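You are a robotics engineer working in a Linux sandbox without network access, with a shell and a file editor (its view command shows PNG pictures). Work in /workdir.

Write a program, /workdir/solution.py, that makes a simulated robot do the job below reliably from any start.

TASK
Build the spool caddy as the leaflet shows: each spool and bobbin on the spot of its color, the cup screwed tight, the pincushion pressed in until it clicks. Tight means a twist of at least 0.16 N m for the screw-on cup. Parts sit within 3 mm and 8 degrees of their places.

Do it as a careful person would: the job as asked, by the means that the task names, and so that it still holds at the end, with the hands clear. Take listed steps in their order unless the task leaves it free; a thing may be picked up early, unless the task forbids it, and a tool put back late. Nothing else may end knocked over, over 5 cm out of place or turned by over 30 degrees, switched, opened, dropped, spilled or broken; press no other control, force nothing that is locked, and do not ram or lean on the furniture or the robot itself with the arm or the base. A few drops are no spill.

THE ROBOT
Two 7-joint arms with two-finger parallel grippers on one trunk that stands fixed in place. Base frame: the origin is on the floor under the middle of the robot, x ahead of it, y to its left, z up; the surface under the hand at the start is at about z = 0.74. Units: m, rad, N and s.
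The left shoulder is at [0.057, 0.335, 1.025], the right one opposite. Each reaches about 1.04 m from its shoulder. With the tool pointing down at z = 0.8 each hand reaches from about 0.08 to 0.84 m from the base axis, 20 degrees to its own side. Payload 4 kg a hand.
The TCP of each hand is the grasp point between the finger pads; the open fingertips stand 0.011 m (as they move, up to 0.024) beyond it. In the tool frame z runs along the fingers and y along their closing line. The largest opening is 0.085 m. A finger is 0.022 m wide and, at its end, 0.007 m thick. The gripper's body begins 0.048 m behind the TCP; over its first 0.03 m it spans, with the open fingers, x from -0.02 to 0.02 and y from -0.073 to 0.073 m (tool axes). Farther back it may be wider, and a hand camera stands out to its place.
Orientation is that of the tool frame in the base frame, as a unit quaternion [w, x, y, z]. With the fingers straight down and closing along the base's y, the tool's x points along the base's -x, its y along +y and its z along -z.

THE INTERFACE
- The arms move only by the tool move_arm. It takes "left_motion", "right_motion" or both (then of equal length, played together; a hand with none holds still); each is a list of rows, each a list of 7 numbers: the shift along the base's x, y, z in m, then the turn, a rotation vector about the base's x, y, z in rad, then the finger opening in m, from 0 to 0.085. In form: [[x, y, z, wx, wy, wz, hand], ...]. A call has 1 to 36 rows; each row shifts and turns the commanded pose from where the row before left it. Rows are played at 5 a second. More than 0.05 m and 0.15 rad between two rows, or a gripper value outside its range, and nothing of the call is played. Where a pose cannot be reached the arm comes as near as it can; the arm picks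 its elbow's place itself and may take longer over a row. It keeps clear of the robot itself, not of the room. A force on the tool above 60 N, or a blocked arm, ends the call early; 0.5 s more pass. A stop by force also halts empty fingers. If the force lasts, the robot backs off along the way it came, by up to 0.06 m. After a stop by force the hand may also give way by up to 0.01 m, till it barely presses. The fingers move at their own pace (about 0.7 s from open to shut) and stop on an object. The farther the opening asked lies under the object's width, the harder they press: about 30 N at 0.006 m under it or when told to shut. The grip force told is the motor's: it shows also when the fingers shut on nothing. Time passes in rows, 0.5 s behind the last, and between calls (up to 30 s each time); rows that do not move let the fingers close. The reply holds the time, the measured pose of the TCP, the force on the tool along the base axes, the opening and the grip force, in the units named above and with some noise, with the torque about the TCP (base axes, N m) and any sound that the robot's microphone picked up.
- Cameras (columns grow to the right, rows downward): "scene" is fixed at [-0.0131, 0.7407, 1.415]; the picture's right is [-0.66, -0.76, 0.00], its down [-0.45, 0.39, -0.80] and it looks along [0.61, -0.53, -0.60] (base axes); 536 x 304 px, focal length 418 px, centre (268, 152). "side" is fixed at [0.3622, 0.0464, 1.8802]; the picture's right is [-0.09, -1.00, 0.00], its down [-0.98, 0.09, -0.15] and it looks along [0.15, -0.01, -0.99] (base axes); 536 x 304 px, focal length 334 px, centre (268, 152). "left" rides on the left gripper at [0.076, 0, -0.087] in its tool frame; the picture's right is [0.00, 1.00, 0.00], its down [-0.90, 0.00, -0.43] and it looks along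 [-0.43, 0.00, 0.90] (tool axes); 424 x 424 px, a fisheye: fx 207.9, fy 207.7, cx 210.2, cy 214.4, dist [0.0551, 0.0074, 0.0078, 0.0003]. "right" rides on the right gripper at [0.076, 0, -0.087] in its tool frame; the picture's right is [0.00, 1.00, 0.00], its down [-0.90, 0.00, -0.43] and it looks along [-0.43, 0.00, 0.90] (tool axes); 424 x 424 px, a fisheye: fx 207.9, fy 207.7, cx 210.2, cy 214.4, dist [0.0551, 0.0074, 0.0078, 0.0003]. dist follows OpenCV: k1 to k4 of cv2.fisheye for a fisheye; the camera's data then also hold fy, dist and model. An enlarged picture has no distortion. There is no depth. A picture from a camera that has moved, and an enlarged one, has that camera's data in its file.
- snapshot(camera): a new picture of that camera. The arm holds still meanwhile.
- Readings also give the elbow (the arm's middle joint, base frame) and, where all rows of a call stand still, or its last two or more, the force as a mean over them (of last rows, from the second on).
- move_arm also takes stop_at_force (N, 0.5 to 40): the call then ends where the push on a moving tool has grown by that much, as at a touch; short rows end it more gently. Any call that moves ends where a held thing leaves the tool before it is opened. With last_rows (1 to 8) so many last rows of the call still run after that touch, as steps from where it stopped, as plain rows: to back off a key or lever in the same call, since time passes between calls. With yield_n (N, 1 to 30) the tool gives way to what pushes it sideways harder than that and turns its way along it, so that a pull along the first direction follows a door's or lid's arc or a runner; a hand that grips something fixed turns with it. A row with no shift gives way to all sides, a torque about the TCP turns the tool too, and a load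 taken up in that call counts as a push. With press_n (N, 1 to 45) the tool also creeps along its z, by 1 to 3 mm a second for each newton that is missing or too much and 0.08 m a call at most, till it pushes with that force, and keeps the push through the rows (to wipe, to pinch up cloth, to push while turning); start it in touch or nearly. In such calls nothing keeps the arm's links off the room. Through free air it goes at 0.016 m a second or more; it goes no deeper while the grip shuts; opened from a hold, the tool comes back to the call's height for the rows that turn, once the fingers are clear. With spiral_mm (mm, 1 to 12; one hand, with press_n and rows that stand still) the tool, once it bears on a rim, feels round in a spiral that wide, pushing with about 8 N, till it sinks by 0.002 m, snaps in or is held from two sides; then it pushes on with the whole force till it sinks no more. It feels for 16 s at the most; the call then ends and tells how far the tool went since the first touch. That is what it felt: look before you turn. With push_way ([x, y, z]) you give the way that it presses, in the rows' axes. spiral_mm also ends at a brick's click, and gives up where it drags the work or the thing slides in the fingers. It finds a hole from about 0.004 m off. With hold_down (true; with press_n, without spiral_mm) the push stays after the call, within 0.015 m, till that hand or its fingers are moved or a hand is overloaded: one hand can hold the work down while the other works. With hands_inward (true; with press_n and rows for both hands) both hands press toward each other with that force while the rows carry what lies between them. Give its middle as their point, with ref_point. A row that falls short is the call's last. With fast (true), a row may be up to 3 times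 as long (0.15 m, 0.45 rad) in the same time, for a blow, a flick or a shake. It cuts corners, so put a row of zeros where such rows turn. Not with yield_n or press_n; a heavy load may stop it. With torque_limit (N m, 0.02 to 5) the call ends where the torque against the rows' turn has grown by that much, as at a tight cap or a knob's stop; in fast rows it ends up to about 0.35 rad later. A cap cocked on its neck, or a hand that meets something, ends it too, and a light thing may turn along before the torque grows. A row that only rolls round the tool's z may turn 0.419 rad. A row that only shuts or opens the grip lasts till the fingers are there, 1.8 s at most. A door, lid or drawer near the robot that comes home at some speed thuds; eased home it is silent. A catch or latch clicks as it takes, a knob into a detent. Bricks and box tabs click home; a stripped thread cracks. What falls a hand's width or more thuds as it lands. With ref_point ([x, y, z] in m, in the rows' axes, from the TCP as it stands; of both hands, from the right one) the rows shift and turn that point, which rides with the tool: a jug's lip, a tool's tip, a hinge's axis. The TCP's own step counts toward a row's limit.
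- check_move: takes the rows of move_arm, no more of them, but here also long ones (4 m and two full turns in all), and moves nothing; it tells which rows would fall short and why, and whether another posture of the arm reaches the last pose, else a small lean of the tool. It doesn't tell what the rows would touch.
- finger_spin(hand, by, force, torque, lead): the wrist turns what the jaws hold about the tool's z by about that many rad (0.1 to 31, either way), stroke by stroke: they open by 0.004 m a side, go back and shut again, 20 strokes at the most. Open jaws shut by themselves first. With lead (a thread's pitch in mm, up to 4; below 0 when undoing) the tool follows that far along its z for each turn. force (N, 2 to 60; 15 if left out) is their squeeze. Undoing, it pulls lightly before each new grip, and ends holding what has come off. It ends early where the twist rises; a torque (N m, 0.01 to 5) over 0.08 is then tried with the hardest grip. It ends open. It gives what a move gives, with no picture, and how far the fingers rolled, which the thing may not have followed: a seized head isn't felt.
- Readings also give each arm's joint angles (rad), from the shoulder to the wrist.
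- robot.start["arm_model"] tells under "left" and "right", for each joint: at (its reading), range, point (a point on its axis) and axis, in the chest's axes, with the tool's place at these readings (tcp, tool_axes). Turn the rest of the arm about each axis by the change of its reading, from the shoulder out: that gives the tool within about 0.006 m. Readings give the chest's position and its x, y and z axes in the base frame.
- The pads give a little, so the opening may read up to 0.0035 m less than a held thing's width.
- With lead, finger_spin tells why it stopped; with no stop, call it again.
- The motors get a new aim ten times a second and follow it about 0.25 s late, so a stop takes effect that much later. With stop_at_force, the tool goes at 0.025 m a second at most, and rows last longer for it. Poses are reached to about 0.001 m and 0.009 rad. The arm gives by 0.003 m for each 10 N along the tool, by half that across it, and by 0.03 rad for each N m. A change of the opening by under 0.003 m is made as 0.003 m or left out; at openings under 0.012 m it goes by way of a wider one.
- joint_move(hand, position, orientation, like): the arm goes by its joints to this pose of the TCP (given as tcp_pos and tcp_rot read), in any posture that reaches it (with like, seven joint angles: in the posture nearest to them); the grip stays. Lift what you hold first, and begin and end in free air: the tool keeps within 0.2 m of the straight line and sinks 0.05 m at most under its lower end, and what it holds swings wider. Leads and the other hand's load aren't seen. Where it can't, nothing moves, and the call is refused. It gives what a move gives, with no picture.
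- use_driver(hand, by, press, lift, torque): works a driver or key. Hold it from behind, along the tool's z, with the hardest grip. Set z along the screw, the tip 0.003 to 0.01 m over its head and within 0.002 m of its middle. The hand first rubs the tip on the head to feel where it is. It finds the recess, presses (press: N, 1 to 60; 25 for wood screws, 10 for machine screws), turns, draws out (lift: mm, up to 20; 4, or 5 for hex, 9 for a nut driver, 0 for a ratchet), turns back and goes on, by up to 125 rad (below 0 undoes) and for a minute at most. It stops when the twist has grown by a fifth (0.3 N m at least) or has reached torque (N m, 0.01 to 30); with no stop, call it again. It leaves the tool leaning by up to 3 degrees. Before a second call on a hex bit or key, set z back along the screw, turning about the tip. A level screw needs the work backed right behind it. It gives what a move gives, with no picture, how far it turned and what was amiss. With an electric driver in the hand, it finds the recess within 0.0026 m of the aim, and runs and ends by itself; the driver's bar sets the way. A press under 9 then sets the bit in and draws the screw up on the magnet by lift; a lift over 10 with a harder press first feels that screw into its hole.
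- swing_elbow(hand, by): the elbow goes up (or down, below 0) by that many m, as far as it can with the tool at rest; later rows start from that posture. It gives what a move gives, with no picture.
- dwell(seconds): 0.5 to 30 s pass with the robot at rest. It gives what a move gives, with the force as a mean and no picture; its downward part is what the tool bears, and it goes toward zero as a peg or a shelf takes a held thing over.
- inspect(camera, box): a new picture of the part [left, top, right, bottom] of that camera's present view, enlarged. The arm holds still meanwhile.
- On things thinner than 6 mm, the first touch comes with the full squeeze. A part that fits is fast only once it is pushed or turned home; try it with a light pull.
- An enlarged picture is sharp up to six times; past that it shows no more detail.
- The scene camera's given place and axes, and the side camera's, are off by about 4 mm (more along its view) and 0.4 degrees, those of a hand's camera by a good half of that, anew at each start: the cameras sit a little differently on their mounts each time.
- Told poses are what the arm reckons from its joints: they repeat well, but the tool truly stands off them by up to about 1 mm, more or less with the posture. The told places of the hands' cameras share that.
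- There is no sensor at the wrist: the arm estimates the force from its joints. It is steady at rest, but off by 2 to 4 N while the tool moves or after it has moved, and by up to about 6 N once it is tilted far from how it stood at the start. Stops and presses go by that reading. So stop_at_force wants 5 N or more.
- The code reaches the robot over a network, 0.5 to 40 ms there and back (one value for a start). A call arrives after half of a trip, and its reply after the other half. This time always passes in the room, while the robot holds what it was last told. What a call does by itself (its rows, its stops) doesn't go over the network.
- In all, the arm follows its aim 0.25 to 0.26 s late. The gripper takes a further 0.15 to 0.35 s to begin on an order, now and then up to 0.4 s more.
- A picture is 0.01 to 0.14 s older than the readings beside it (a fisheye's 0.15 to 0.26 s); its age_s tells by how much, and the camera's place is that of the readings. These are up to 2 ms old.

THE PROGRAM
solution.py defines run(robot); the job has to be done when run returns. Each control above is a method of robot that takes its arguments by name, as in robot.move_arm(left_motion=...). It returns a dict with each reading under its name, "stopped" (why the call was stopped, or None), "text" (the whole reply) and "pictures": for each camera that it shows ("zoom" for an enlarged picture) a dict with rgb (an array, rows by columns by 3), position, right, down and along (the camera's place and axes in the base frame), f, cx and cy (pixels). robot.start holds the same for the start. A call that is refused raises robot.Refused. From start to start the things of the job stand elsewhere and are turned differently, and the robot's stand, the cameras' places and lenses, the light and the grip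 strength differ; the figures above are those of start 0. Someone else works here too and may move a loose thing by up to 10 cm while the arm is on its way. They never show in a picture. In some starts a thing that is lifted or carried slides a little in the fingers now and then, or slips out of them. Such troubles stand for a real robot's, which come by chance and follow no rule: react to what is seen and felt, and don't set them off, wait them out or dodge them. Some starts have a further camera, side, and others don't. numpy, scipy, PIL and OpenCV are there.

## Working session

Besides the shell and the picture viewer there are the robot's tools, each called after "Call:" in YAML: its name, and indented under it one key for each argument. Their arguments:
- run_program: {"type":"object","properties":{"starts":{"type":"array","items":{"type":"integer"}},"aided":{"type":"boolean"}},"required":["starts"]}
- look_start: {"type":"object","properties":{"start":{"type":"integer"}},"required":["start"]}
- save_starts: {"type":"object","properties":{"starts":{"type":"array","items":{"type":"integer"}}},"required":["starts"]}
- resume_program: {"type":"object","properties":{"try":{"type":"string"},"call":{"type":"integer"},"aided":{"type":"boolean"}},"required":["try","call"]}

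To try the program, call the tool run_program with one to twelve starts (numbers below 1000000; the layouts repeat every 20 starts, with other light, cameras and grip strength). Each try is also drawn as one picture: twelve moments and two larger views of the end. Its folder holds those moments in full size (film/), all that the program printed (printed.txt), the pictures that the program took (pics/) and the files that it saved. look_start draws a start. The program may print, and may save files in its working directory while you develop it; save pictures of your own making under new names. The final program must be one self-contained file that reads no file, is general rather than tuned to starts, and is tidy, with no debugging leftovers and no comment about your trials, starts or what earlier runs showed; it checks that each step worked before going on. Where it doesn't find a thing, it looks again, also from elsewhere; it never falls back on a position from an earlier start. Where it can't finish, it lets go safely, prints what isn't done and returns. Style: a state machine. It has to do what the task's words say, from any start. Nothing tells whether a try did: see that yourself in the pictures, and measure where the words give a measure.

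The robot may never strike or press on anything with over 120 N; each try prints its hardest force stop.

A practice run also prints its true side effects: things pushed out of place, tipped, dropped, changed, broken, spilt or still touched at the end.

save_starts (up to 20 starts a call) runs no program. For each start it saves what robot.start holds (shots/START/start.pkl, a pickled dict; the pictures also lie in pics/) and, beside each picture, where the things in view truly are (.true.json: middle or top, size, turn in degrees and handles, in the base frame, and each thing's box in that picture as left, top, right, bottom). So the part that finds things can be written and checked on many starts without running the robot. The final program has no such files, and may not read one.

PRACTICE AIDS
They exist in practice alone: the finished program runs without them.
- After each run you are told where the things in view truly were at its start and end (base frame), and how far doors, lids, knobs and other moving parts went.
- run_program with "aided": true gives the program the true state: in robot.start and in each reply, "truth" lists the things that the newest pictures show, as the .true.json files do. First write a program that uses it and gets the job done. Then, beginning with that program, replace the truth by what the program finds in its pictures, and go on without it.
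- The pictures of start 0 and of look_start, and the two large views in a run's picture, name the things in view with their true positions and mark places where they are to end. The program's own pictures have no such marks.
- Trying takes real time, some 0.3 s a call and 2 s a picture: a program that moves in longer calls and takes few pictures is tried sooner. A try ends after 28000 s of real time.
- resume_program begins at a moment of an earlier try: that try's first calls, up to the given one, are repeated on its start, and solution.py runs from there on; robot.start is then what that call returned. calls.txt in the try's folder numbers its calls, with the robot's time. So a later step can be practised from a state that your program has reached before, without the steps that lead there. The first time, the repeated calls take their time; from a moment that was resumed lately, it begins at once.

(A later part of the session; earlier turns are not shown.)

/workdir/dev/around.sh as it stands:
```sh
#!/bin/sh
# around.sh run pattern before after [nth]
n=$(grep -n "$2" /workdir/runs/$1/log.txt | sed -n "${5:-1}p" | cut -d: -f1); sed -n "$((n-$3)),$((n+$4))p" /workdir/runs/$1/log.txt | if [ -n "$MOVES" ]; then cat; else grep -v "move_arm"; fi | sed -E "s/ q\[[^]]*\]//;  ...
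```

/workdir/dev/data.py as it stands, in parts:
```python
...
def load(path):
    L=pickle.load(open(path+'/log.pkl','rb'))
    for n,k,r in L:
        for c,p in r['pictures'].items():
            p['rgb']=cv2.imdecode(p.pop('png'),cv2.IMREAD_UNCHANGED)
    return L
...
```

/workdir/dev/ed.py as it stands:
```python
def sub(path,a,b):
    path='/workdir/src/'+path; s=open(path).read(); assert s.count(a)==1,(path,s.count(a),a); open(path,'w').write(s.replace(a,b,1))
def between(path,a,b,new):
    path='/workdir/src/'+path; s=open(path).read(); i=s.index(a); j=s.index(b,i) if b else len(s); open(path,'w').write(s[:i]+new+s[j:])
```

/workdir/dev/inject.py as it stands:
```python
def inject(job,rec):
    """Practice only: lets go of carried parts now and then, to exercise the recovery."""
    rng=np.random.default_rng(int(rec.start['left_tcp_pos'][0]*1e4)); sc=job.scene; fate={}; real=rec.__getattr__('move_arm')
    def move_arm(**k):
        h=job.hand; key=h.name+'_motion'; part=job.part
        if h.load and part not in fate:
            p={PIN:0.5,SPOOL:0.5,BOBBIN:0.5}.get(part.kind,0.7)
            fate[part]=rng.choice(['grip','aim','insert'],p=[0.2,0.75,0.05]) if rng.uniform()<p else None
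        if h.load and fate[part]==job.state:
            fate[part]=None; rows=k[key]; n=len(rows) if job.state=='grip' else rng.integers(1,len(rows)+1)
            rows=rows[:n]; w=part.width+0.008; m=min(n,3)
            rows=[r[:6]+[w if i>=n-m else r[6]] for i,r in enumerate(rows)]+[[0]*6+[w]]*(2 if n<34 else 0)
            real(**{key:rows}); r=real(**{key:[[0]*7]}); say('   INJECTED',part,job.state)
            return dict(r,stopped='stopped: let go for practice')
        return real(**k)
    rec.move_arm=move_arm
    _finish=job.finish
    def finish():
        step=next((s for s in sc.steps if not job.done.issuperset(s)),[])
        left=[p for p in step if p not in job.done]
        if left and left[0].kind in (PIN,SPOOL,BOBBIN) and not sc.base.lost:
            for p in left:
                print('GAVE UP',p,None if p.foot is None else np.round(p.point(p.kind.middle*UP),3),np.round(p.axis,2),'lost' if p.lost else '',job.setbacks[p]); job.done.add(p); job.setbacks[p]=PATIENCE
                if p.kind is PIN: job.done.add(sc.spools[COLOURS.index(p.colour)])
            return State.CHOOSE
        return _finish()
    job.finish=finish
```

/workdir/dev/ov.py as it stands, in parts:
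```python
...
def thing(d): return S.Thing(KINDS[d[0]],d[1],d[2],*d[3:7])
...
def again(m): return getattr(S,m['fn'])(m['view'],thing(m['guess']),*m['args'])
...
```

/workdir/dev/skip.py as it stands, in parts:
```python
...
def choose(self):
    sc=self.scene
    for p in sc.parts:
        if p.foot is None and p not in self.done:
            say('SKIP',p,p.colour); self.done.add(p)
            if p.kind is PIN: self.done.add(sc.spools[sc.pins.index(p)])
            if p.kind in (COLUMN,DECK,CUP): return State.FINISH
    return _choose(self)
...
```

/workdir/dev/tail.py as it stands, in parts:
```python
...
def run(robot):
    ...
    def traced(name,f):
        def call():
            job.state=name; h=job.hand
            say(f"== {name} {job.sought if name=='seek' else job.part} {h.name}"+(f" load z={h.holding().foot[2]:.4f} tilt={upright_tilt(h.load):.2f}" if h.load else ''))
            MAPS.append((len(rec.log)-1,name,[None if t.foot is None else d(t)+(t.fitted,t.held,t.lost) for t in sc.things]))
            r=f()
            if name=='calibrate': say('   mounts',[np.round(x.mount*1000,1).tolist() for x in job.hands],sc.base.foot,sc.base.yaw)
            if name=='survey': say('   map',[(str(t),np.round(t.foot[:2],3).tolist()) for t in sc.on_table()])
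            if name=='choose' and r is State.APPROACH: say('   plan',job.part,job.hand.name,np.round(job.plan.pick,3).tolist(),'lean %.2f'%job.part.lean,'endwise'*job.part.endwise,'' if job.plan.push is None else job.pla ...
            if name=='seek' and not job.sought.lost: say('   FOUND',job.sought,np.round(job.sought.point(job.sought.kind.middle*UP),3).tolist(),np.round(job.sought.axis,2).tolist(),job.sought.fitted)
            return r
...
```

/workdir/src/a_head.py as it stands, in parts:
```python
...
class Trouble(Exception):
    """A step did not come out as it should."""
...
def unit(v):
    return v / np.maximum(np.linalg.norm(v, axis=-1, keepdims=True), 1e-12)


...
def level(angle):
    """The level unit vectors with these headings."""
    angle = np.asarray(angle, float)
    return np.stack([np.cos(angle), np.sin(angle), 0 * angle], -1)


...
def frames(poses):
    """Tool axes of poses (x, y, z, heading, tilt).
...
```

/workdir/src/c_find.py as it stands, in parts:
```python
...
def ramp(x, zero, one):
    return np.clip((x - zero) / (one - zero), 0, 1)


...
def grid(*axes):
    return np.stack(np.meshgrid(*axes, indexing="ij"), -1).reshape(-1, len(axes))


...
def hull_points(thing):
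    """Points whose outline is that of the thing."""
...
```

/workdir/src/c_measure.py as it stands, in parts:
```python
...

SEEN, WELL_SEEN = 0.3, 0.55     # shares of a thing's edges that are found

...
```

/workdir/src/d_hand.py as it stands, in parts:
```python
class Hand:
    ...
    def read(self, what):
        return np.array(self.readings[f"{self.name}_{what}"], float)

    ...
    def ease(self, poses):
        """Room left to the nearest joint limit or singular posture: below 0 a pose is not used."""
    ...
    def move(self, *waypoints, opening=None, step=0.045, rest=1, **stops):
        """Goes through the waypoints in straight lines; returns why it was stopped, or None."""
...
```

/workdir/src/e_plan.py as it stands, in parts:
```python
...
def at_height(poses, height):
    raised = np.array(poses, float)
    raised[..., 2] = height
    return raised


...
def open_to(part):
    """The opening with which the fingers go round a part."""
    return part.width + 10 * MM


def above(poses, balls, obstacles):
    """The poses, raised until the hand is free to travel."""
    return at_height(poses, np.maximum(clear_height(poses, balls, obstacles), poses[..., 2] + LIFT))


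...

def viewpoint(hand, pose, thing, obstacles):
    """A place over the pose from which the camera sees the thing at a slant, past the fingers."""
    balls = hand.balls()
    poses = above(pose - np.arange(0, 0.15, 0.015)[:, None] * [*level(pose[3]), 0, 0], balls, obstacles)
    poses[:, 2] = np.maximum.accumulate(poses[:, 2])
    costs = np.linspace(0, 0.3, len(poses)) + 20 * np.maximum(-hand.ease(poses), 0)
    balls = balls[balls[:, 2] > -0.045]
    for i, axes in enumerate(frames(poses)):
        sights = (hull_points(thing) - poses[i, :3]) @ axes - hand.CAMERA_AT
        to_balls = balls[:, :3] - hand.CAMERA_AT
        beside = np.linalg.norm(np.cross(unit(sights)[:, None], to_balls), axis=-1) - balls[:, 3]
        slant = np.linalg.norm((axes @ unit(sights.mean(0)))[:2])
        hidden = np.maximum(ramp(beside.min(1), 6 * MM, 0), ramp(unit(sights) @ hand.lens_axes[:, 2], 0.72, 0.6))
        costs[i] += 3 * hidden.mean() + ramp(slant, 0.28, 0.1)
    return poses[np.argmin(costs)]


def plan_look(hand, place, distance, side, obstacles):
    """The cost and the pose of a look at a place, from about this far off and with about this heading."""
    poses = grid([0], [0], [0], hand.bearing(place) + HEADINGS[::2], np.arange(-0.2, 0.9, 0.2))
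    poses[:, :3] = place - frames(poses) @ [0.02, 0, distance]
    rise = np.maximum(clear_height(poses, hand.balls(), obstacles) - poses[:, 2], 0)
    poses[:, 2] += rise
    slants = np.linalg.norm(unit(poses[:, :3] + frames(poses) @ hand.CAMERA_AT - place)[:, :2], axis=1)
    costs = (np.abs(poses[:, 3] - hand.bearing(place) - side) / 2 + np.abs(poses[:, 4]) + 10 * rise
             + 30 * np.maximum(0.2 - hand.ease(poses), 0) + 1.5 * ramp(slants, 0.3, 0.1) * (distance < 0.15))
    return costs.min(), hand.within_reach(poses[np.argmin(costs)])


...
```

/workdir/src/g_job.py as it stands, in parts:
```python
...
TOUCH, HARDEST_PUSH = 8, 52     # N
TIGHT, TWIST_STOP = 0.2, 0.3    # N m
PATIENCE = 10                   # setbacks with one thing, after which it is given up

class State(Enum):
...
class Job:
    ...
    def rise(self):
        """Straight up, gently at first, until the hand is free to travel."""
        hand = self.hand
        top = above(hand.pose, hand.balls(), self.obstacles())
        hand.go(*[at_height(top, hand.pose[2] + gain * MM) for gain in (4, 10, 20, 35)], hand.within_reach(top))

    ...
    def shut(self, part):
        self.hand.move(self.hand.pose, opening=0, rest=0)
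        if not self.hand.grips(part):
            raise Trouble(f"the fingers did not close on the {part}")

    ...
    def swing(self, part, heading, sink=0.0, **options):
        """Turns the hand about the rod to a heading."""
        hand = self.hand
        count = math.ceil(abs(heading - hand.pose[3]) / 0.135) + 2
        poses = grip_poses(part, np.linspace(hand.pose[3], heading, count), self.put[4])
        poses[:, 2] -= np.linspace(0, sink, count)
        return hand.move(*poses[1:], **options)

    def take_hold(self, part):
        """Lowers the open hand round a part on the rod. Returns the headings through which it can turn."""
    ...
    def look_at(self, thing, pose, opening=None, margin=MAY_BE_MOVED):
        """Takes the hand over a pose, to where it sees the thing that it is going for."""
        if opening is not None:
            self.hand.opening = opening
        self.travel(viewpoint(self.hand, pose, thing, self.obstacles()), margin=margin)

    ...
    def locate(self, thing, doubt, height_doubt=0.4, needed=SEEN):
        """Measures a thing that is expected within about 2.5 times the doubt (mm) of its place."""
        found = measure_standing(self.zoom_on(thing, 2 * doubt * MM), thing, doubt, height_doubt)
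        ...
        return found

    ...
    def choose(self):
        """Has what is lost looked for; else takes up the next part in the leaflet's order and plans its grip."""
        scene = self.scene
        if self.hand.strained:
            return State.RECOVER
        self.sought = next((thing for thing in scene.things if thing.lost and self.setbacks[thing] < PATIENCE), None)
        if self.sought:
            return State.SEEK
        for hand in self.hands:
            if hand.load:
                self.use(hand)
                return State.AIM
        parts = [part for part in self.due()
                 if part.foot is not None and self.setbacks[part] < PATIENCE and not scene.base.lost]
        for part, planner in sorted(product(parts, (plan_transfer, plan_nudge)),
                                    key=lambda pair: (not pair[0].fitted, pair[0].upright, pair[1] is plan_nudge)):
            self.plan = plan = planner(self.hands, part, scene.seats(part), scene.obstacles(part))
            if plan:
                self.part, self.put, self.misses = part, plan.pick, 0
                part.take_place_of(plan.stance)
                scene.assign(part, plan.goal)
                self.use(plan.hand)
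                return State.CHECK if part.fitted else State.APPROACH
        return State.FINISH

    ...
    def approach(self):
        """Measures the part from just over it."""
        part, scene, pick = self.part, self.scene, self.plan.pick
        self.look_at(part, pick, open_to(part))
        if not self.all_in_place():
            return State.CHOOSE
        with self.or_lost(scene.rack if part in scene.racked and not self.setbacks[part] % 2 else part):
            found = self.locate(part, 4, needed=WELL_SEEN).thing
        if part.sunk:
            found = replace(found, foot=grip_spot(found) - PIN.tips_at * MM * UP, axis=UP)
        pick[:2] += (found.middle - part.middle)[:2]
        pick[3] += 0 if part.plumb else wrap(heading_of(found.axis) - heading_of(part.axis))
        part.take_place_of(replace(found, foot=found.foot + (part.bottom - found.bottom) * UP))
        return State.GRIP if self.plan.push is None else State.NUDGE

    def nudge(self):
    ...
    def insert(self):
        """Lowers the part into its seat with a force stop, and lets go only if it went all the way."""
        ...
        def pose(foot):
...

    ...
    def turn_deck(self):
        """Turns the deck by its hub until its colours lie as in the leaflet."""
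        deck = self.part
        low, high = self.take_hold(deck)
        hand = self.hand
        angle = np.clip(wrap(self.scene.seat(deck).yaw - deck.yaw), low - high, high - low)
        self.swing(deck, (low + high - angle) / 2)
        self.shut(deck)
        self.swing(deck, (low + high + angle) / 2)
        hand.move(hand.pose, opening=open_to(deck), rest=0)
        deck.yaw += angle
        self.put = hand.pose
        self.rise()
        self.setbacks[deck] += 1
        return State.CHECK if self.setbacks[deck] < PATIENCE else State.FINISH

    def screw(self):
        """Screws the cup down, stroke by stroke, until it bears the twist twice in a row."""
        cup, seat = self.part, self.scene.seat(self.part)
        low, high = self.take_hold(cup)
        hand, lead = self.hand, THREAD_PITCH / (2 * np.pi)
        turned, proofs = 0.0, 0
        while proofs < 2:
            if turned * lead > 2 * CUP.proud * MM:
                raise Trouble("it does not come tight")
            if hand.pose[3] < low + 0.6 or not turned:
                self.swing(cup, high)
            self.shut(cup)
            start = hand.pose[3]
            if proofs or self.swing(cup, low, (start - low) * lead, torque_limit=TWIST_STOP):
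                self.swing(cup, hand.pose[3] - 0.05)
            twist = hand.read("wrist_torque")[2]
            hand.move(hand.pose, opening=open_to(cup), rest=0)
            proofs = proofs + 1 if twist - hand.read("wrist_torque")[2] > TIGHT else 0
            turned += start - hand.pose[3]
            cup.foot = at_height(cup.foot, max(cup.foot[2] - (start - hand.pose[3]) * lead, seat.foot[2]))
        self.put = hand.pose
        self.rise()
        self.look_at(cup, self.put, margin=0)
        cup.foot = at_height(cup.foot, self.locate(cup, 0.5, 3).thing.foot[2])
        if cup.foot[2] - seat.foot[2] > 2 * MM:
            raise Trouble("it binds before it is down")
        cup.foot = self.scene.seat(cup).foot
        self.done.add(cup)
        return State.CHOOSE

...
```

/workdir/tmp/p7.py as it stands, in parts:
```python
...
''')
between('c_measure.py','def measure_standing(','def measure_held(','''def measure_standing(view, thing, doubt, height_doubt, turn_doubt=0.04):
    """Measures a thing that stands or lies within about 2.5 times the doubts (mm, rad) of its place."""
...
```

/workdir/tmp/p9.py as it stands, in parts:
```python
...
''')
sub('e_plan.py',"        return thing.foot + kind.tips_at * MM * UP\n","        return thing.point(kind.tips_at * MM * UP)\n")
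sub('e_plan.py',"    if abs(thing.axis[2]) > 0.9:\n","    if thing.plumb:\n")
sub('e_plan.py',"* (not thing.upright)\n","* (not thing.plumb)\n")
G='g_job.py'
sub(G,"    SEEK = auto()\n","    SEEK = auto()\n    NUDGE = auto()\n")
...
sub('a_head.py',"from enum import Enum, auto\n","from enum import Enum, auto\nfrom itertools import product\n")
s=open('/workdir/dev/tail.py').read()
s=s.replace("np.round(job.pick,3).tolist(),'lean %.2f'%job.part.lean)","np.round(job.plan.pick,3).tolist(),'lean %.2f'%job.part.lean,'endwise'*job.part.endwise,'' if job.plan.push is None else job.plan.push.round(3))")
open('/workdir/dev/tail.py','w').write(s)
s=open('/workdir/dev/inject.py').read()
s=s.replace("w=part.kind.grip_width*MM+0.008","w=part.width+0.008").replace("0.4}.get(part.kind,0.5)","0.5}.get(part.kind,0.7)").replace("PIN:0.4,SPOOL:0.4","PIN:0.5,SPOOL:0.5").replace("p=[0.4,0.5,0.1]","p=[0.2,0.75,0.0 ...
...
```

```bash
cd /workdir; python3 - <<'E'
import pickle,numpy as np
from scipy.spatial.transform import Rotation as R
for run in ('022_start107','022_start110','021_start105'):
    L=pickle.load(open(f'runs/{run}/log.pkl','rb')); M=pickle.load(open(f'runs/{run}/maps.pkl','rb'))['maps']
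    idx=[i for i,m in enumerate(M) if m[1]=='screw']; a=M[idx[0]][0]; b=M[idx[-1]+1][0]
    out=[]
    for i in range(a+4,b):
        n,k,r=L[i]
        if n!='move_arm': continue
        h='left' if 'left_motion' in k else 'right'
        w,x,y,z=r[h+'_tcp_rot']; A=R.from_quat([x,y,z,w]).as_matrix(); T=np.array(r[h+'_wrist_torque'])
        rows=np.array(k[h+'_motion']); s=rows[:,5].sum()
        tag=('G' if r[h+'_grip_force']>8 else 'o')+('+' if s>0.01 else '-' if s<-0.01 else '0')+('n' if len(rows)==3 else '')+('S' if r['stopped'] else '')
        out.append((tag,T[2],-T@A[:,2]))
    print(run,'tilt',np.arccos(-A[2,2]).round(2))
    for tag in sorted(set(o[0] for o in out)):
        v=np.array([o[1:] for o in out if o[0]==tag]); print('  ',tag,len(v),v.mean(0).round(2),v.std(0).round(2),v[:,1].round(2).tolist())
E
```

```text
022_start107 tilt 0.4
   G- 13 [ 0.1 -0. ] [0.11 0.09] [0.01, -0.07, -0.06, -0.04, -0.12, -0.01, -0.04, 0.01, 0.19, 0.11, -0.01, -0.12, 0.13]
   G-S 6 [-0.   -0.01] [0.11 0.09] [-0.03, 0.07, 0.08, 0.07, -0.07, -0.18]
   G-n 8 [0.1  0.08] [0.1  0.12] [0.01, 0.1, 0.07, 0.14, 0.28, -0.08, -0.08, 0.23]
   G0 21 [-0.06  0.  ] [0.12 0.1 ] [-0.11, -0.02, 0.13, 0.15, -0.06, -0.11, -0.2, 0.02, 0.05, -0.09, 0.12, 0.09, -0.09, 0.02, 0.17, 0.02, -0.08, -0.04, -0.05, 0.03, 0.11]
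   o+ 17 [-0.05  0.03] [0.1  0.08] [-0.12, -0.08, 0.02, -0.08, 0.02, -0.08, 0.02, 0.05, 0.05, 0.15, 0.1, 0.05, 0.14, 0.03, 0.07, 0.06, 0.14]
   o- 1 [-0.03  0.04] [0. 0.] [0.04]
   o0 28 [0.04 0.  ] [0.11 0.11] [-0.01, 0.15, -0.07, -0.03, -0.15, -0.09, 0.25, 0.03, -0.05, -0.0, -0.09, 0.2, -0.04, -0.14, -0.19, 0.0, 0.01, 0.02, 0.09, 0.12, -0.04, 0.05, -0.15, -0.04, -0.04, -0.13, 0.15, 0.2]
   o0n 2 [0.11 0.14] [0.08 0.08] [0.06, 0.22]
022_start110 tilt 0.55
   G- 14 [-0.09 -0.23] [0.08 0.1 ] [-0.17, -0.25, -0.33, -0.22, -0.25, -0.08, -0.23, -0.3, -0.35, -0.07, -0.28, -0.09, -0.23, -0.41]
   G-S 9 [-0.11 -0.27] [0.21 0.14] [-0.12, -0.18, -0.19, -0.34, -0.4, -0.13, -0.18, -0.3, -0.55]
   G-n 10 [ 0.01 -0.14] [0.12 0.14] [-0.13, -0.2, -0.11, -0.25, -0.17, -0.22, -0.33, -0.25, 0.02, 0.19]
   G0 24 [-0.37 -0.3 ] [0.12 0.06] [-0.29, -0.34, -0.34, -0.33, -0.39, -0.26, -0.26, -0.2, -0.41, -0.26, -0.19, -0.35, -0.28, -0.3, -0.29, -0.19, -0.29, -0.26, -0.34, -0.41, -0.24, -0.38, -0.32, -0.28]
   o+ 19 [-0.42 -0.31] [0.07 0.05] [-0.3, -0.31, -0.38, -0.39, -0.3, -0.29, -0.22, -0.28, -0.34, -0.34, -0.29, -0.33, -0.29, -0.22, -0.27, -0.37, -0.38, -0.33, -0.27]
   o0 26 [-0.1  -0.21] [0.11 0.09] [-0.06, -0.23, -0.13, -0.16, -0.14, -0.35, -0.29, -0.25, -0.15, -0.3, -0.12, -0.18, -0.17, -0.19, -0.23, -0.21, -0.2, -0.35, -0.21, -0.23, -0.14, -0.07, -0.4, -0.32, -0.26, -0.12]
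   o0n 1 [-0.04 -0.15] [0. 0.] [-0.15]
021_start105 tilt 0.12
   G- 9 [-0.01 -0.  ] [0.06 0.08] [-0.05, 0.01, 0.11, 0.03, -0.05, -0.14, 0.09, -0.06, 0.05]
   G-S 3 [-0.05 -0.08] [0.18 0.18] [0.07, 0.03, -0.33]
   G-n 4 [0.27 0.24] [0.21 0.21] [0.01, 0.13, 0.26, 0.56]
   G0 13 [-0.04 -0.06] [0.06 0.07] [-0.11, -0.0, -0.13, -0.02, 0.11, -0.04, -0.14, -0.02, -0.06, -0.14, -0.05, -0.06, -0.12]
   o+ 10 [-0.05 -0.06] [0.06 0.05] [-0.03, 0.01, -0.07, 0.03, -0.05, -0.1, -0.08, -0.17, -0.07, -0.05]
   o0 14 [-0.01 -0.01] [0.07 0.07] [-0.02, 0.01, -0.04, 0.03, 0.02, -0.08, 0.07, -0.04, 0.12, -0.09, 0.02, -0.16, 0.05, -0.06]
   o0n 2 [0.03 0.  ] [0.05 0.05] [0.05, -0.05]
```

```bash
cd /workdir; cat dev/ed.py dev/data.py; MOVES=1 dev/around.sh 022_start113 "#213 " 12 14; grep -n "!!" runs/022_start113/log.txt | cut -c1-150
```

```text
def sub(path,a,b):
    path='/workdir/src/'+path; s=open(path).read(); assert s.count(a)==1,(path,s.count(a),a); open(path,'w').write(s.replace(a,b,1))
def between(path,a,b,new):
    path='/workdir/src/'+path; s=open(path).read(); i=s.index(a); j=s.index(b,i) if b else len(s); open(path,'w').write(s[:i]+new+s[j:])
import pickle,glob,cv2,numpy as np,sys,types
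def load(path):
    L=pickle.load(open(path+'/log.pkl','rb'))
    for n,k,r in L:
        for c,p in r['pictures'].items():
            p['rgb']=cv2.imdecode(p.pop('png'),cv2.IMREAD_UNCHANGED)
    return L
def survey_dir(i): return f'/workdir/runs/{"011" if i<10 else "012"}_start{i}'
def truth(L):
    T={}
    for n,k,r in L:
        for t in r.get('truth') or []: T[(t['name'],tuple(t['centre']))]=t
    return list(T.values())
def module(*parts):
    m=types.ModuleType('S'); sys.modules['S']=m
    for f in sorted(glob.glob('/workdir/src/*.py')):
        if not parts or f.split('/')[-1][0] in parts: exec(compile(open(f).read(),f,'exec'),m.__dict__)
    return m
def sheet(ims,out,cols,scale=1):
    h=max(i.shape[0] for i in ims); w=max(i.shape[1] for i in ims); rows=-(-len(ims)//cols)
    W=np.zeros((rows*h,cols*w,3),'u1')
    for k,i in enumerate(ims): W[k//cols*h:k//cols*h+i.shape[0],k%cols*w:k%cols*w+i.shape[1]]=i
    if scale!=1: W=cv2.resize(W,None,fx=scale,fy=scale,interpolation=cv2.INTER_AREA)
    cv2.imwrite(out,W[...,::-1])
== approach red spool left
  #205 l n=25  t=389.7 p[0.2821, -0.0879, 0.8405] F[1.5, -0.3, -1.6] Tz-0.1 op0.0411 g0.1  
  #206 snapshot 'left'}
  #207 inspect 'left'
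    M red spool q=0.96 d=[-0.1, -0.2, 0.4] at=[0.2618, -0.1111, 0.7554] ax=[0.67, 0.743, 0.0] dyaw=0.000
== grip red spool left
  #208 l n=3  t=391.2 p[0.2823, -0.0891, 0.8406] F[1.5, -0.1, -1.5] Tz-0.08 op0.0411 g0.0  
  #209 l n=3 {'saf': 8} t=394.7 p[0.2819, -0.0888, 0.771] F[0.6, -1.0, -1.5] Tz-0.08 op0.0411 g0.0  
  #210 l n=1  t=395.8 p[0.282, -0.0888, 0.7712] F[0.8, -1.0, -1.6] Tz-0.1 op0.0307 g30.3  
  #211 l n=6  t=397.6 p[0.2819, -0.0892, 0.8415] F[-0.4, -0.1, -1.7] Tz0.09 op0.0307 g31.1  
== aim red spool left load z=0.8253 tilt=0.97
  #212 l n=22  t=402.5 p[0.3998, -0.0765, 0.8695] F[1.6, -0.1, -0.8] Tz0.34 op0.0307 g31.3  
  #213 snapshot 'left'}
  #214 inspect 'left'
    M red spool q=0.85 d=[-0.3, 0.2, 0.7] at=[0.4087, -0.0632, 0.84] ax=[0.005, 0.002, 1.0] dyaw=-0.000
  #215 inspect 'left'
    M pin q=0.21 d=[0.0, 0.1, 0.1] at=[0.409, -0.0631, 0.7481] ax=[-0.031, 0.07, 0.997] dyaw=0.000
!! aim (red spool): the pin does not show where it was expected
== recover red spool left load z=0.8400 tilt=0.97
  #216 l n=2  t=403.9 p[0.3998, -0.0766, 0.8697] F[1.5, -0.2, -0.8] Tz0.37 op0.0307 g30.9  
== choose red spool left load z=0.8402 tilt=0.97
== seek pin left load z=0.8402 tilt=0.97
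  #217 l n=25  t=409.5 p[0.3981, -0.0464, 0.8629] F[0.8, 0.0, -0.6] Tz0.04 op0.0307 g30.3  
  #218 inspect 'left'
    M pin q=0.85 d=[0.9, 0.1, -0.0] at=[0.4099, -0.0631, 0.748] ax=[0.093, -0.017, 0.995] dyaw=-0.000
    M pin q=0.91 d=[-0.0, 0.1, -0.0] at=[0.4098, -0.063, 0.748] ax=[0.094, -0.019, 0.995] dyaw=0.000
   FOUND pin [0.413, -0.064, 0.78] [0.09, -0.02, 1.0] True
56:!! aim (pin): the left arm stopped: let go for practice
144:!! aim (pin): the left arm stopped: let go for practice
244:!! aim (pin): the left arm stopped: let go for practice
314:!! aim (red spool): the left arm stopped: let go for practice
355:!! aim (red spool): the pin does not show where it was expected
560:!! insert (purple spool): the left arm stopped: let go for practice
649:!! aim (purple spool): the pin does not show where it was expected
732:!! aim (column): the right arm stopped: let go for practice
798:!! aim (deck): the right arm stopped: let go for practice
840:!! The deck is nowhere to be seen.
879:!! The deck is nowhere to be seen.
884:!! Not done: deck, red bobbin, yellow bobbin, green bobbin, blue bobbin, purple bobbin, cup, pincushion
```

```bash
cd /workdir; rm -rf src_022; cp -r src src_022; grep -n "def grid" -A4 src/c_find.py; grep -n "def hull_points" -A22 src/c_find.py; python3 - <<'E'
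import sys; sys.path.insert(0,'dev')
from ed import *
between('e_plan.py','def viewpoint','def plan_look','''def viewpoint(hand, pose, thing, obstacles):
    """A place near the pose from which the camera sees the thing at a slant, past the fingers and their load."""
    backs, asides, turns = grid(np.arange(0, 0.15, 0.015), np.arange(-2, 3) * 0.045, [-0.6, 0, 0.6]).T
    poses, balls = pose + np.outer(turns, [0, 0, 0, 1, 0]), hand.balls()
    poses[:, :3] += asides[:, None] * level(poses[:, 3] + np.pi / 2) - backs[:, None] * level(poses[:, 3])
    poses[:, 2] = np.maximum(above(poses, balls, obstacles)[:, 2], above(pose, balls, obstacles)[2])
    costs = 2.2 * backs + 12 * np.abs(asides) + 1.5 * np.abs(turns) + 20 * np.maximum(-hand.ease(poses), 0)
    balls = balls[balls[:, 2] > -0.045]
    points, to_balls = hull_points(thing), balls[:, :3] - hand.CAMERA_AT
    for i, axes in enumerate(frames(poses)):
        sights = unit((points - poses[i, :3]) @ axes - hand.CAMERA_AT)
        beside = np.linalg.norm(np.cross(sights[:, None], to_balls), axis=-1) - balls[:, 3]
        slant = np.linalg.norm((axes @ unit(sights.mean(0)))[:2])
        hidden = np.maximum(ramp(beside.min(1), 6 * MM, 0), ramp(sights @ hand.lens_axes[:, 2], 0.72, 0.6))
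        costs[i] += 3 * hidden.mean() + ramp(slant, 0.28, 0.1)
    return poses[np.argmin(costs)]


''')
sub('g_job.py','''TIGHT, TWIST_STOP = 0.2, 0.3    # N m
''','''TWIST_STOP, FIRM = 0.3, 0.25    # N m
PROOF = 0.6                     # N m, the sum of what the cup has to bear beyond a firm twist
''')
between('g_job.py','    def screw(self):','        self.put = hand.pose\n        self.rise()\n        self.look_at(cup','''    def screw(self):
        """Screws the cup down, stroke by stroke. As one reading of the twist is rough, it has to bear several."""
        cup, seat = self.part, self.scene.seat(self.part)
        low, high = self.take_hold(cup)
        hand, lead = self.hand, THREAD_PITCH / (2 * np.pi)
        turned, most, borne = 0.0, (cup.foot[2] - seat.foot[2] + 3 * MM) / lead, 0.0
        while borne < PROOF:
            if turned > most:
                raise Trouble("it does not come tight")
            if hand.pose[3] < low + 0.6 or not turned:
                self.swing(cup, high)
            self.shut(cup)
            start = hand.pose[3]
            if borne or self.swing(cup, low, (start - low) * lead, torque_limit=TWIST_STOP):
                self.swing(cup, hand.pose[3] - 0.1)
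            twist = hand.read("wrist_torque")[2]
            hand.move(hand.pose, opening=open_to(cup), rest=0)
            borne = max(borne + twist - hand.read("wrist_torque")[2] - FIRM, 0)
            turned += start - hand.pose[3]
            cup.foot = at_height(cup.foot, max(cup.foot[2] - (start - hand.pose[3]) * lead, seat.foot[2]))
''')
sub('g_job.py','''        cup.foot = at_height(cup.foot, self.locate(cup, 0.5, 3).thing.foot[2])
''','''        cup.foot = at_height(cup.foot, self.locate(cup, 0.8, 3).thing.foot[2])
''')
E
```

```text
138:def grid(*axes):
139-    return np.stack(np.meshgrid(*axes, indexing="ij"), -1).reshape(-1, len(axes))
140-
141-
142-def hints(thing, pictures, guesses, floor):
186:def hull_points(thing):
187-    """Points whose outline is that of the thing."""
188-    kind = thing.kind
189-    if kind is LEAFLET:
190-        return placed(on_leaflet(0.004), thing.foot, thing.yaw)
191-    if kind is RACK:
192-        top = rectangle(0.091, 0.027, 20)
193-        return placed(np.concatenate([top, top + RACK.height * MM * UP]), thing.foot, thing.yaw)
194-    heights = {DECK: (0, DECK_PLATE), ROD: (ROD.profile[0][1] * MM, ROD.height * MM)}.get(kind, (0, kind.height * MM))
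195-    return thing.point(np.concatenate([ring(kind.radius * MM + MM, height, 20) for height in heights]))
196-
197-
198-def is_gone(thing, pictures):
199-    """Whether the pictures show bare table where the thing should stand."""
200-    points = hull_points(thing)
201-    inside = points.mean(0) + (points - points.mean(0)) * (0.5 if thing.kind.bulk else 0.8)
202-    bare, seen = sum(picture.sums("table", inside) for picture in pictures)
203-    return (seen > 0.6 and bare > (0.6 if thing.kind.bulk else 0.15) * seen
204-            and search(thing, pictures, area=thing.foot[:2, None] + [-0.006, 0.007])[0] < 0.2)
205-
206-
207-def find_all(things, pictures):
208-    """Places things that stand on the table, the surest first. Those that do not show count as lost."""
```

```bash
cd /workdir; python3 - <<'E'
import pickle,numpy as np,glob
for run in sorted(glob.glob('runs/0[12]*/log.pkl')):
    L=pickle.load(open(run,'rb')); seen=set()
    for i,(n,k,r) in enumerate(L):
        for t in r.get('truth') or []:
            if ('cushion' in t['name'] or 'cup' in t['name']) and t.get('tilt',0)>20 and t['foot_top_z'][0]<0.765:
                key=(t['name'],t['tilt']//5)
                if key not in seen: seen.add(key); print(run,i,t)
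E
MOVES= dev/around.sh 022_start104 "INJECTED pincushion" 2 75 | cut -c1-140
```

```text
runs/016_start4/log.pkl 653 {'name': 'caddy pincushion', 'centre': [0.784, 0.354, 0.759], 'size': [0.052, 0.052, 0.038], 'yaw': -52.0, 'tilt': 176, 'foot_top_z': [0.737, 0.78]}
runs/021_start101/log.pkl 497 {'name': 'screw-on cup', 'centre': [0.844, -0.132, 0.755], 'size': [0.049, 0.049, 0.029], 'yaw': -3.0, 'tilt': 180, 'foot_top_z': [0.74, 0.769]}
runs/021_start101/log.pkl 501 {'name': 'screw-on cup', 'centre': [0.591, -0.029, 0.764], 'size': [0.049, 0.049, 0.029], 'yaw': 23.0, 'tilt': 77, 'foot_top_z': [0.727, 0.801]}
runs/021_start105/log.pkl 576 {'name': 'screw-on cup', 'centre': [0.597, -0.285, 0.755], 'size': [0.049, 0.049, 0.029], 'yaw': -103.0, 'tilt': 180, 'foot_top_z': [0.74, 0.769]}
runs/021_start105/log.pkl 599 {'name': 'screw-on cup', 'centre': [0.449, 0.075, 0.763], 'size': [0.049, 0.049, 0.029], 'yaw': 7.0, 'tilt': 77, 'foot_top_z': [0.731, 0.796]}
runs/022_start107/log.pkl 520 {'name': 'screw-on cup', 'centre': [0.751, -0.244, 0.755], 'size': [0.049, 0.049, 0.029], 'yaw': 132.0, 'tilt': 180, 'foot_top_z': [0.74, 0.769]}
runs/022_start107/log.pkl 555 {'name': 'screw-on cup', 'centre': [0.53, 0.064, 0.764], 'size': [0.049, 0.049, 0.029], 'yaw': 45.0, 'tilt': 77, 'foot_top_z': [0.727, 0.8]}
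   INJECTED pincushion aim
!! aim (pincushion): the left arm stopped: let go for practice
== recover pincushion left load z=0.9183 tilt=0.55
== choose pincushion left
== seek pincushion left
  #597 snapshot 'left'}
  #599 snapshot 'left'}
  #601 snapshot 'left'}
    S pincushion 0.73 [0.834, 0.343, 1.3, -0.105]
  #603 inspect 'left'
    M pincushion q=0.58 d=[2.9, -13.1, -1.0] at=[0.817, 0.3315, 0.7586] ax=[0.946, -0.04, 0.321] dyaw=0.061
    M pincushion q=0.51 d=[3.5, 13.7, -1.1] at=[0.8555, 0.3465, 0.7585] ax=[-0.845, 0.428, 0.32] dyaw=0.028
    M pincushion q=0.50 d=[7.6, 12.0, -0.3] at=[0.8575, 0.3672, 0.7592] ax=[-0.739, -0.61, 0.286] dyaw=0.009
    M pincushion q=0.62 d=[1.6, 12.2, 1.4] at=[0.8454, 0.3725, 0.761] ax=[-0.401, -0.894, 0.2] dyaw=0.079
    M pincushion q=0.53 d=[8.5, 0.5, -0.2] at=[0.8449, 0.3631, 0.7594] ax=[-0.362, -0.889, 0.28] dyaw=-0.280
    M pincushion q=0.66 d=[1.3, -0.5, 0.1] at=[0.8467, 0.3719, 0.7611] ax=[-0.397, -0.897, 0.194] dyaw=0.004
   FOUND pincushion [0.838, 0.353, 0.765] [-0.4, -0.9, 0.19] False
== choose pincushion left
   plan pincushion left [0.875, 0.402, 0.765, -0.81, 0.75] lean 1.38  [-0.032 -0.03   0.   ]
== approach pincushion left
  #605 snapshot 'left'}
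  #606 inspect 'left'
    M pincushion q=0.36 d=[-6.5, -6.3, -0.1] at=[0.8402, 0.3657, 0.761] ax=[-0.422, -0.884, 0.2] dyaw=-0.028
!! approach (pincushion): the pincushion does not show where it was expected
== recover pincushion left
== choose pincushion left
== seek pincushion left
  #609 snapshot 'left'}
  #611 snapshot 'left'}
  #613 snapshot 'left'}
    S pincushion 0.77 [0.833, 0.344, 1.3, -0.13]
  #615 inspect 'left'
    M pincushion q=0.55 d=[6.6, 12.1, -0.1] at=[0.8559, 0.3686, 0.7595] ax=[-0.662, -0.697, 0.274] dyaw=0.155
    M pincushion q=0.57 d=[12.6, 6.9, -1.3] at=[0.8559, 0.3686, 0.7583] ax=[-0.592, -0.733, 0.334] dyaw=-0.151
    M pincushion q=0.54 d=[9.6, -1.9, 0.3] at=[0.8455, 0.3623, 0.7599] ax=[-0.345, -0.904, 0.252] dyaw=-0.237
    M pincushion q=0.66 d=[0.0, -0.1, -0.1] at=[0.856, 0.3685, 0.7582] ax=[-0.594, -0.729, 0.339] dyaw=-0.004
   FOUND pincushion [0.843, 0.353, 0.765] [-0.59, -0.73, 0.34] False
== choose pincushion left
   plan pincushion left [0.79, 0.345, 0.766, -1.077, 0.5] lean 1.22  [0.021 0.011 0.   ]
== approach pincushion left
  #617 snapshot 'left'}
  #618 inspect 'left'
    M pincushion q=0.47 d=[-1.0, 2.0, -0.2] at=[0.855, 0.3705, 0.7579] ax=[-0.591, -0.726, 0.351] dyaw=0.001
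!! approach (pincushion): the pincushion does not show where it was expected
== recover pincushion left
== choose pincushion left
== seek pincushion left
  #621 snapshot 'left'}
  #623 snapshot 'left'}
  #625 snapshot 'left'}
    S pincushion 0.75 [0.836, 0.343, 1.3, -0.105]
  #627 inspect 'left'
    M pincushion q=0.53 d=[4.3, 13.0, -1.1] at=[0.8557, 0.3688, 0.7585] ax=[-0.6, -0.735, 0.316] dyaw=0.200
    M pincushion q=0.64 d=[0.9, 1.5, 1.2] at=[0.8463, 0.3623, 0.7608] ax=[-0.425, -0.881, 0.21] dyaw=0.049
    M pincushion q=0.52 d=[5.3, 9.8, 2.2] at=[0.8431, 0.3729, 0.7618] ax=[-0.316, -0.934, 0.165] dyaw=-0.233
    M pincushion q=0.64 d=[-0.0, 0.1, 0.3] at=[0.8462, 0.3624, 0.7611] ax=[-0.423, -0.884, 0.197] dyaw=0.003
    S pincushion 0.68 [0.866, 0.335, 1.3, -0.08]
```

```bash
cd /workdir; python3 - <<'E'
import sys; sys.path.insert(0,'dev')
from ed import *
sub('g_job.py','''                return State.CHECK if part.fitted else State.APPROACH
''','''                return State.NUDGE if planner is plan_nudge else State.CHECK if part.fitted else State.APPROACH
''')
sub('g_job.py','''        return State.GRIP if self.plan.push is None else State.NUDGE
''','''        return State.GRIP
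''')
sub('g_job.py','''            found = self.locate(part, 4, needed=WELL_SEEN).thing
''','''            found = self.locate(part, 4, needed=WELL_SEEN if part.upright else FAIRLY_SEEN).thing
''')
sub('c_measure.py','SEEN, WELL_SEEN = 0.3, 0.55     # shares','SEEN, FAIRLY_SEEN, WELL_SEEN = 0.3, 0.45, 0.55      # shares')
E
cat > build.sh <<'E'
#!/bin/sh
# usage: build.sh [dev|inject] [python line of practice settings]
cd /workdir; export LC_ALL=C
case "$1" in
dev) cat src/*.py dev/rec.py dev/tail.py > solution.py; echo "$2" >> solution.py;;
inject) cat src/*.py dev/rec.py dev/inject.py dev/tail.py > solution.py; echo "$2" >> solution.py;;
*) cat src/*.py > solution.py;;
esac
python3 -m py_compile solution.py && rm -rf __pycache__
E
python3 - <<'E'
s=open('/workdir/dev/inject.py').read()
s=s.replace('''        if h.load and part not in fate:
            p={PIN:0.5,SPOOL:0.5,BOBBIN:0.5}.get(part.kind,0.7)
''','''        if h.load and (part not in fate or (fate[part] is None and job.state=='grip' and again[part]<AGAIN.get(part.kind,0))):
            p=ODDS.get(part.kind,0); again[part]+=part in fate
''').replace("fate={};","fate={}; again=Counter();").replace("def inject(job,rec):","ODDS={PIN:0.5,SPOOL:0.5,BOBBIN:0.5,COLUMN:.7,DECK:.7,CUP:.7,CUSHION:.7}; AGAIN={}; SKIP=()\ndef inject(job,rec):")
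s+='''    for p in sc.parts:
        if p.kind in SKIP: job.done.add(p)
'''
open('/workdir/dev/inject.py','w').write(s)
s=open('/workdir/dev/tail.py').read()
s=s.replace("if name=='choose' and r is State.APPROACH:","if name=='choose' and r in (State.APPROACH,State.NUDGE):")
open('/workdir/dev/tail.py','w').write(s)
E
sed -n 1,22p dev/inject.py | tail -16; grep -n "choose" -A3 src/g_job.py | head -0; ./build.sh inject "SKIP=(PIN,SPOOL,BOBBIN); ODDS={CUSHION:1,CUP:0.0}; AGAIN={CUSHION:2}"; tail -3 solution.py
```

```text
        if h.load and (part not in fate or (fate[part] is None and job.state=='grip' and again[part]<AGAIN.get(part.kind,0))):
            p=ODDS.get(part.kind,0); again[part]+=part in fate
            fate[part]=rng.choice(['grip','aim','insert'],p=[0.2,0.75,0.05]) if rng.uniform()<p else None
        if h.load and fate[part]==job.state:
            fate[part]=None; rows=k[key]; n=len(rows) if job.state=='grip' else rng.integers(1,len(rows)+1)
            rows=rows[:n]; w=part.width+0.008; m=min(n,3)
            rows=[r[:6]+[w if i>=n-m else r[6]] for i,r in enumerate(rows)]+[[0]*6+[w]]*(2 if n<34 else 0)
            real(**{key:rows}); r=real(**{key:[[0]*7]}); say('   INJECTED',part,job.state)
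            return dict(r,stopped='stopped: let go for practice')
        return real(**k)
    rec.move_arm=move_arm
    _finish=job.finish
    def finish():
        step=next((s for s in sc.steps if not job.done.issuperset(s)),[])
        left=[p for p in step if p not in job.done]
        if left and left[0].kind in (PIN,SPOOL,BOBBIN) and not sc.base.lost:
    finally:
        rec.save(); pickle.dump(MEAS,open('meas.pkl','wb')); pickle.dump(dict(maps=MAPS,tints={h.name:t for h,t in job.tints.items()},mounts={h.name:h.mount for h in job.hands}),open('maps.pkl','wb'))
SKIP=(PIN,SPOOL,BOBBIN); ODDS={CUSHION:1,CUP:0.0}; AGAIN={CUSHION:2}
```

Call:
run_program:
  starts: [107,110,101,113]
  aided: true

```text
start 107: the program ran to its end; ended at 1011 s after 497 calls; force stops 0; side effects: none; picture: runs/025_start107/film.png
truly, at the start (base frame, m): caddy base middle [0.713, 0.08, 0.815], turned -95.0 degrees; spool pin middle [0.753, 0.42, 0.778], turned -126.0 degrees; quilting spool middle [0.73, 0.493, 0.762], turned -33.0 degrees; plastic bobbin middle [0.596, -0.381, 0.746], turned 141.0 degrees; spool pin middle [0.732, 0.391, 0.778], turned -126.0 degrees; quilting spool middle [0.665, 0.498, 0.762], turned 152.0 degrees; plastic bobbin middle [0.909, -0.284, 0.746], turned -37.0 degrees; spool pin middle [0.71, 0.362, 0.778], turned -126.0 degrees; quilting spool middle [0.577, 0.0, 0.762], turned 124.0 degrees; plastic bobbin middle [0.598, -0.249, 0.746], turned -11.0 degrees; spool pin middle [0.689, 0.333, 0.778], turned -126.0 degrees; quilting spool middle [0.869, 0.437, 0.762], turned 147.0 degrees; plastic bobbin middle [0.473, -0.028, 0.746], turned 86.0 degrees; spool pin middle [0.668, 0.304, 0.778], turned -126.0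 degrees; quilting spool middle [0.513, 0.459, 0.762], turned -19.0 degrees; plastic bobbin middle [0.54, -0.299, 0.746], turned -111.0 degrees
truly, at the end (base frame, m): caddy base middle [0.713, 0.08, 0.815], turned -107.0 degrees; spool pin middle [0.753, 0.42, 0.778], turned -126.0 degrees; quilting spool middle [0.73, 0.493, 0.762], turned -33.0 degrees; plastic bobbin middle [0.596, -0.381, 0.746], turned 141.0 degrees; spool pin middle [0.732, 0.391, 0.778], turned -126.0 degrees; quilting spool middle [0.665, 0.498, 0.762], turned 152.0 degrees; plastic bobbin middle [0.909, -0.284, 0.746], turned -37.0 degrees; spool pin middle [0.71, 0.362, 0.778], turned -126.0 degrees; quilting spool middle [0.577, 0.0, 0.762], turned 124.0 degrees; plastic bobbin middle [0.598, -0.249, 0.746], turned -11.0 degrees; spool pin middle [0.689, 0.333, 0.778], turned -126.0 degrees; quilting spool middle [0.869, 0.437, 0.762], turned 147.0 degrees; plastic bobbin middle [0.473, -0.028, 0.746], turned 86.0 degrees; spool pin middle [0.667, 0.304, 0.778], turned -126.0 degrees; quilting spool middle [0.513, 0.459, 0.762], turned -19.0 degrees; plastic bobbin middle [0.54, -0.299, 0.746], turned -111.0 degrees
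aim (pincushion): the left arm stopped: let go for practice
aim (pincushion): the left arm stopped: let go for practice
aim (pincushion): the left arm stopped: let go for practice
approach (pincushion): the pincushion does not show where it was expected
The caddy is built.

start 110: the program ran to its end; ended at 1198 s after 601 calls; force stops 0; side effects: none; picture: runs/025_start110/film.png
truly, at the start (base frame, m): caddy base middle [0.725, 0.009, 0.815], turned -175.0 degrees; spool pin middle [0.584, 0.263, 0.778], turned -107.0 degrees; quilting spool middle [0.589, 0.364, 0.762], turned 152.0 degrees; plastic bobbin middle [0.479, -0.153, 0.746], turned -84.0 degrees; spool pin middle [0.574, 0.229, 0.778], turned -107.0 degrees; quilting spool middle [0.687, 0.369, 0.762], turned 106.0 degrees; plastic bobbin middle [0.678, -0.375, 0.746], turned -11.0 degrees; spool pin middle [0.563, 0.194, 0.778], turned -107.0 degrees; quilting spool middle [0.67, 0.297, 0.762], turned -110.0 degrees; plastic bobbin middle [0.921, -0.328, 0.746], turned -95.0 degrees; spool pin middle [0.553, 0.16, 0.778], turned -107.0 degrees; quilting spool middle [0.727, 0.203, 0.762], turned 1.0 degrees; plastic bobbin middle [0.507, -0.333, 0.746], turned 10.0 degrees; spool pin middle [0.543, 0.125, 0.778], turned -107.0 degrees; quilting spool middle [0.552, 0.047, 0.762], turned 114.0 degrees; plastic bobbin middle [0.777, -0.376, 0.746], turned -17.0 degrees
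truly, at the end (base frame, m): caddy base middle [0.725, 0.008, 0.815], turned 179.0 degrees; spool pin middle [0.588, 0.246, 0.778], turned -111.0 degrees; quilting spool middle [0.589, 0.364, 0.762], turned 152.0 degrees; plastic bobbin middle [0.479, -0.153, 0.746], turned -84.0 degrees; spool pin middle [0.575, 0.212, 0.778], turned -111.0 degrees; quilting spool middle [0.687, 0.369, 0.762], turned 106.0 degrees; plastic bobbin middle [0.678, -0.375, 0.746], turned -11.0 degrees; spool pin middle [0.562, 0.179, 0.778], turned -111.0 degrees; quilting spool middle [0.67, 0.297, 0.762], turned -110.0 degrees; plastic bobbin middle [0.921, -0.328, 0.746], turned -95.0 degrees; spool pin middle [0.549, 0.145, 0.778], turned -111.0 degrees; quilting spool middle [0.594, -0.14, 0.762], turned -32.0 degrees; plastic bobbin middle [0.507, -0.333, 0.746], turned 10.0 degrees; spool pin middle [0.536, 0.112, 0.778], turned -111.0 degrees; quilting spool middle [0.552, 0.047, 0.762], turned 114.0 degrees; plastic bobbin middle [0.777, -0.376, 0.746], turned -17.0 degrees
grip (cup): the fingers did not close on the cup
grip (pincushion): the left arm stopped: let go for practice
aim (pincushion): the left arm stopped: let go for practice
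The blue spool is no longer where it was.
GAVE UP blue spool [ 0.595 -0.14   0.763] [-0.01 -0.    1.  ] lost 10
aim (pincushion): the right arm stopped: let go for practice
The caddy is built.

start 101: the program ran to its end; ended at 838 s after 364 calls; force stops 0; side effects: none; picture: runs/025_start101/film.png
truly, at the start (base frame, m): caddy base middle [0.671, 0.14, 0.815], turned -91.0 degrees; spool pin middle [0.683, 0.44, 0.778], turned -70.0 degrees; quilting spool middle [0.823, 0.476, 0.762], turned 156.0 degrees; plastic bobbin middle [0.624, -0.229, 0.746], turned 157.0 degrees; spool pin middle [0.695, 0.406, 0.778], turned -70.0 degrees; quilting spool middle [0.542, 0.534, 0.762], turned -37.0 degrees; plastic bobbin middle [0.517, 0.041, 0.746], turned -4.0 degrees; spool pin middle [0.708, 0.372, 0.778], turned -70.0 degrees; quilting spool middle [0.892, 0.433, 0.762], turned 105.0 degrees; plastic bobbin middle [0.528, -0.255, 0.746], turned -178.0 degrees; spool pin middle [0.72, 0.339, 0.778], turned -70.0 degrees; quilting spool middle [0.544, 0.418, 0.762], turned -107.0 degrees; plastic bobbin middle [0.678, -0.17, 0.746], turned 123.0 degrees; spool pin middle [0.733, 0.305, 0.778], turned -70.0 degrees; quilting spool middle [0.6, 0.268, 0.762], turned 73.0 degrees; plastic bobbin middle [0.486, -0.105, 0.746], turned -173.0 degrees
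truly, at the end (base frame, m): caddy base middle [0.672, 0.139, 0.815], turned -100.0 degrees; quilting spool middle [0.823, 0.476, 0.762], turned 156.0 degrees; plastic bobbin middle [0.624, -0.229, 0.746], turned 157.0 degrees; quilting spool middle [0.542, 0.534, 0.762], turned -37.0 degrees; plastic bobbin middle [0.517, 0.041, 0.746], turned -4.0 degrees; quilting spool middle [0.892, 0.433, 0.762], turned 105.0 degrees; plastic bobbin middle [0.528, -0.255, 0.746], turned -178.0 degrees; quilting spool middle [0.544, 0.418, 0.762], turned -107.0 degrees; plastic bobbin middle [0.678, -0.17, 0.746], turned 123.0 degrees; quilting spool middle [0.6, 0.268, 0.762], turned 73.0 degrees; plastic bobbin middle [0.486, -0.105, 0.746], turned -173.0 degrees; turned column middle [0.672, 0.139, 0.804], turned -34.0 degrees; bobbin deck middle [0.672, 0.139, 0.862], turned -99.0 degrees; screw-on cup middle [0.672, 0.139, 0.892], turned 12.0 degrees; caddy pincushion middle [0.672, 0.139, 0.916], turned 94.0 degrees; pin block middle [0.708, 0.372, 0.751], turned -70.0 degrees
aim (column): the left arm stopped in row 8 (left hand): the held thing left the tool
insert (pincushion): the left arm stopped: let go for practice
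aim (pincushion): the left arm stopped: let go for practice
aim (pincushion): the left arm stopped: let go for practice
approach (pincushion): the pincushion does not show where it was expected
approach (pincushion): the pincushion does not show where it was expected
The caddy is built.

start 113: the program ran to its end; ended at 514 s after 226 calls; force stops 0; side effects: none; picture: runs/025_start113/film.png
truly, at the start (base frame, m): caddy base middle [0.475, -0.041, 0.815], turned -71.0 degrees; spool pin middle [0.528, 0.275, 0.778], turned -86.0 degrees; quilting spool middle [0.615, 0.291, 0.762], turned 133.0 degrees; plastic bobbin middle [0.557, -0.251, 0.746], turned 119.0 degrees; spool pin middle [0.53, 0.239, 0.778], turned -86.0 degrees; quilting spool middle [0.797, 0.399, 0.762], turned -157.0 degrees; plastic bobbin middle [0.637, -0.012, 0.746], turned -41.0 degrees; spool pin middle [0.533, 0.203, 0.778], turned -86.0 degrees; quilting spool middle [0.692, -0.017, 0.762], turned -95.0 degrees; plastic bobbin middle [0.855, -0.347, 0.746], turned 51.0 degrees; spool pin middle [0.535, 0.167, 0.778], turned -86.0 degrees; quilting spool middle [0.721, 0.249, 0.762], turned 30.0 degrees; plastic bobbin middle [0.401, -0.282, 0.746], turned -37.0 degrees; spool pin middle [0.537, 0.131, 0.778], turned -86.0 degrees; quilting spool middle [0.658, 0.222, 0.762], turned 95.0 degrees; plastic bobbin middle [0.611, -0.298, 0.746], turned 169.0 degrees
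truly, at the end (base frame, m): caddy base middle [0.474, -0.04, 0.815], turned -78.0 degrees; spool pin middle [0.528, 0.275, 0.778], turned -86.0 degrees; quilting spool middle [0.615, 0.291, 0.762], turned 133.0 degrees; plastic bobbin middle [0.557, -0.251, 0.746], turned 119.0 degrees; spool pin middle [0.531, 0.239, 0.778], turned -86.0 degrees; quilting spool middle [0.797, 0.399, 0.762], turned -157.0 degrees; plastic bobbin middle [0.637, -0.012, 0.746], turned -41.0 degrees; spool pin middle [0.533, 0.203, 0.778], turned -86.0 degrees; quilting spool middle [0.692, -0.017, 0.762], turned -95.0 degrees; plastic bobbin middle [0.855, -0.347, 0.746], turned 51.0 degrees; spool pin middle [0.535, 0.167, 0.778], turned -86.0 degrees; quilting spool middle [0.721, 0.249, 0.762], turned 30.0 degrees; plastic bobbin middle [0.401, -0.282, 0.746], turned -37.0 degrees; spool pin middle [0.537, 0.131, 0.778], turned -86.0 degrees; quilting spool middle [0.658, 0.222, 0.762], turned 95.0 degrees; plastic bobbin middle [0.611, -0.298, 0.746], turned 169.0 degrees
grip (pincushion): the left arm stopped: let go for practice
aim (pincushion): the left arm stopped: let go for practice
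aim (pincushion): the right arm stopped: let go for practice
The caddy is built.
```

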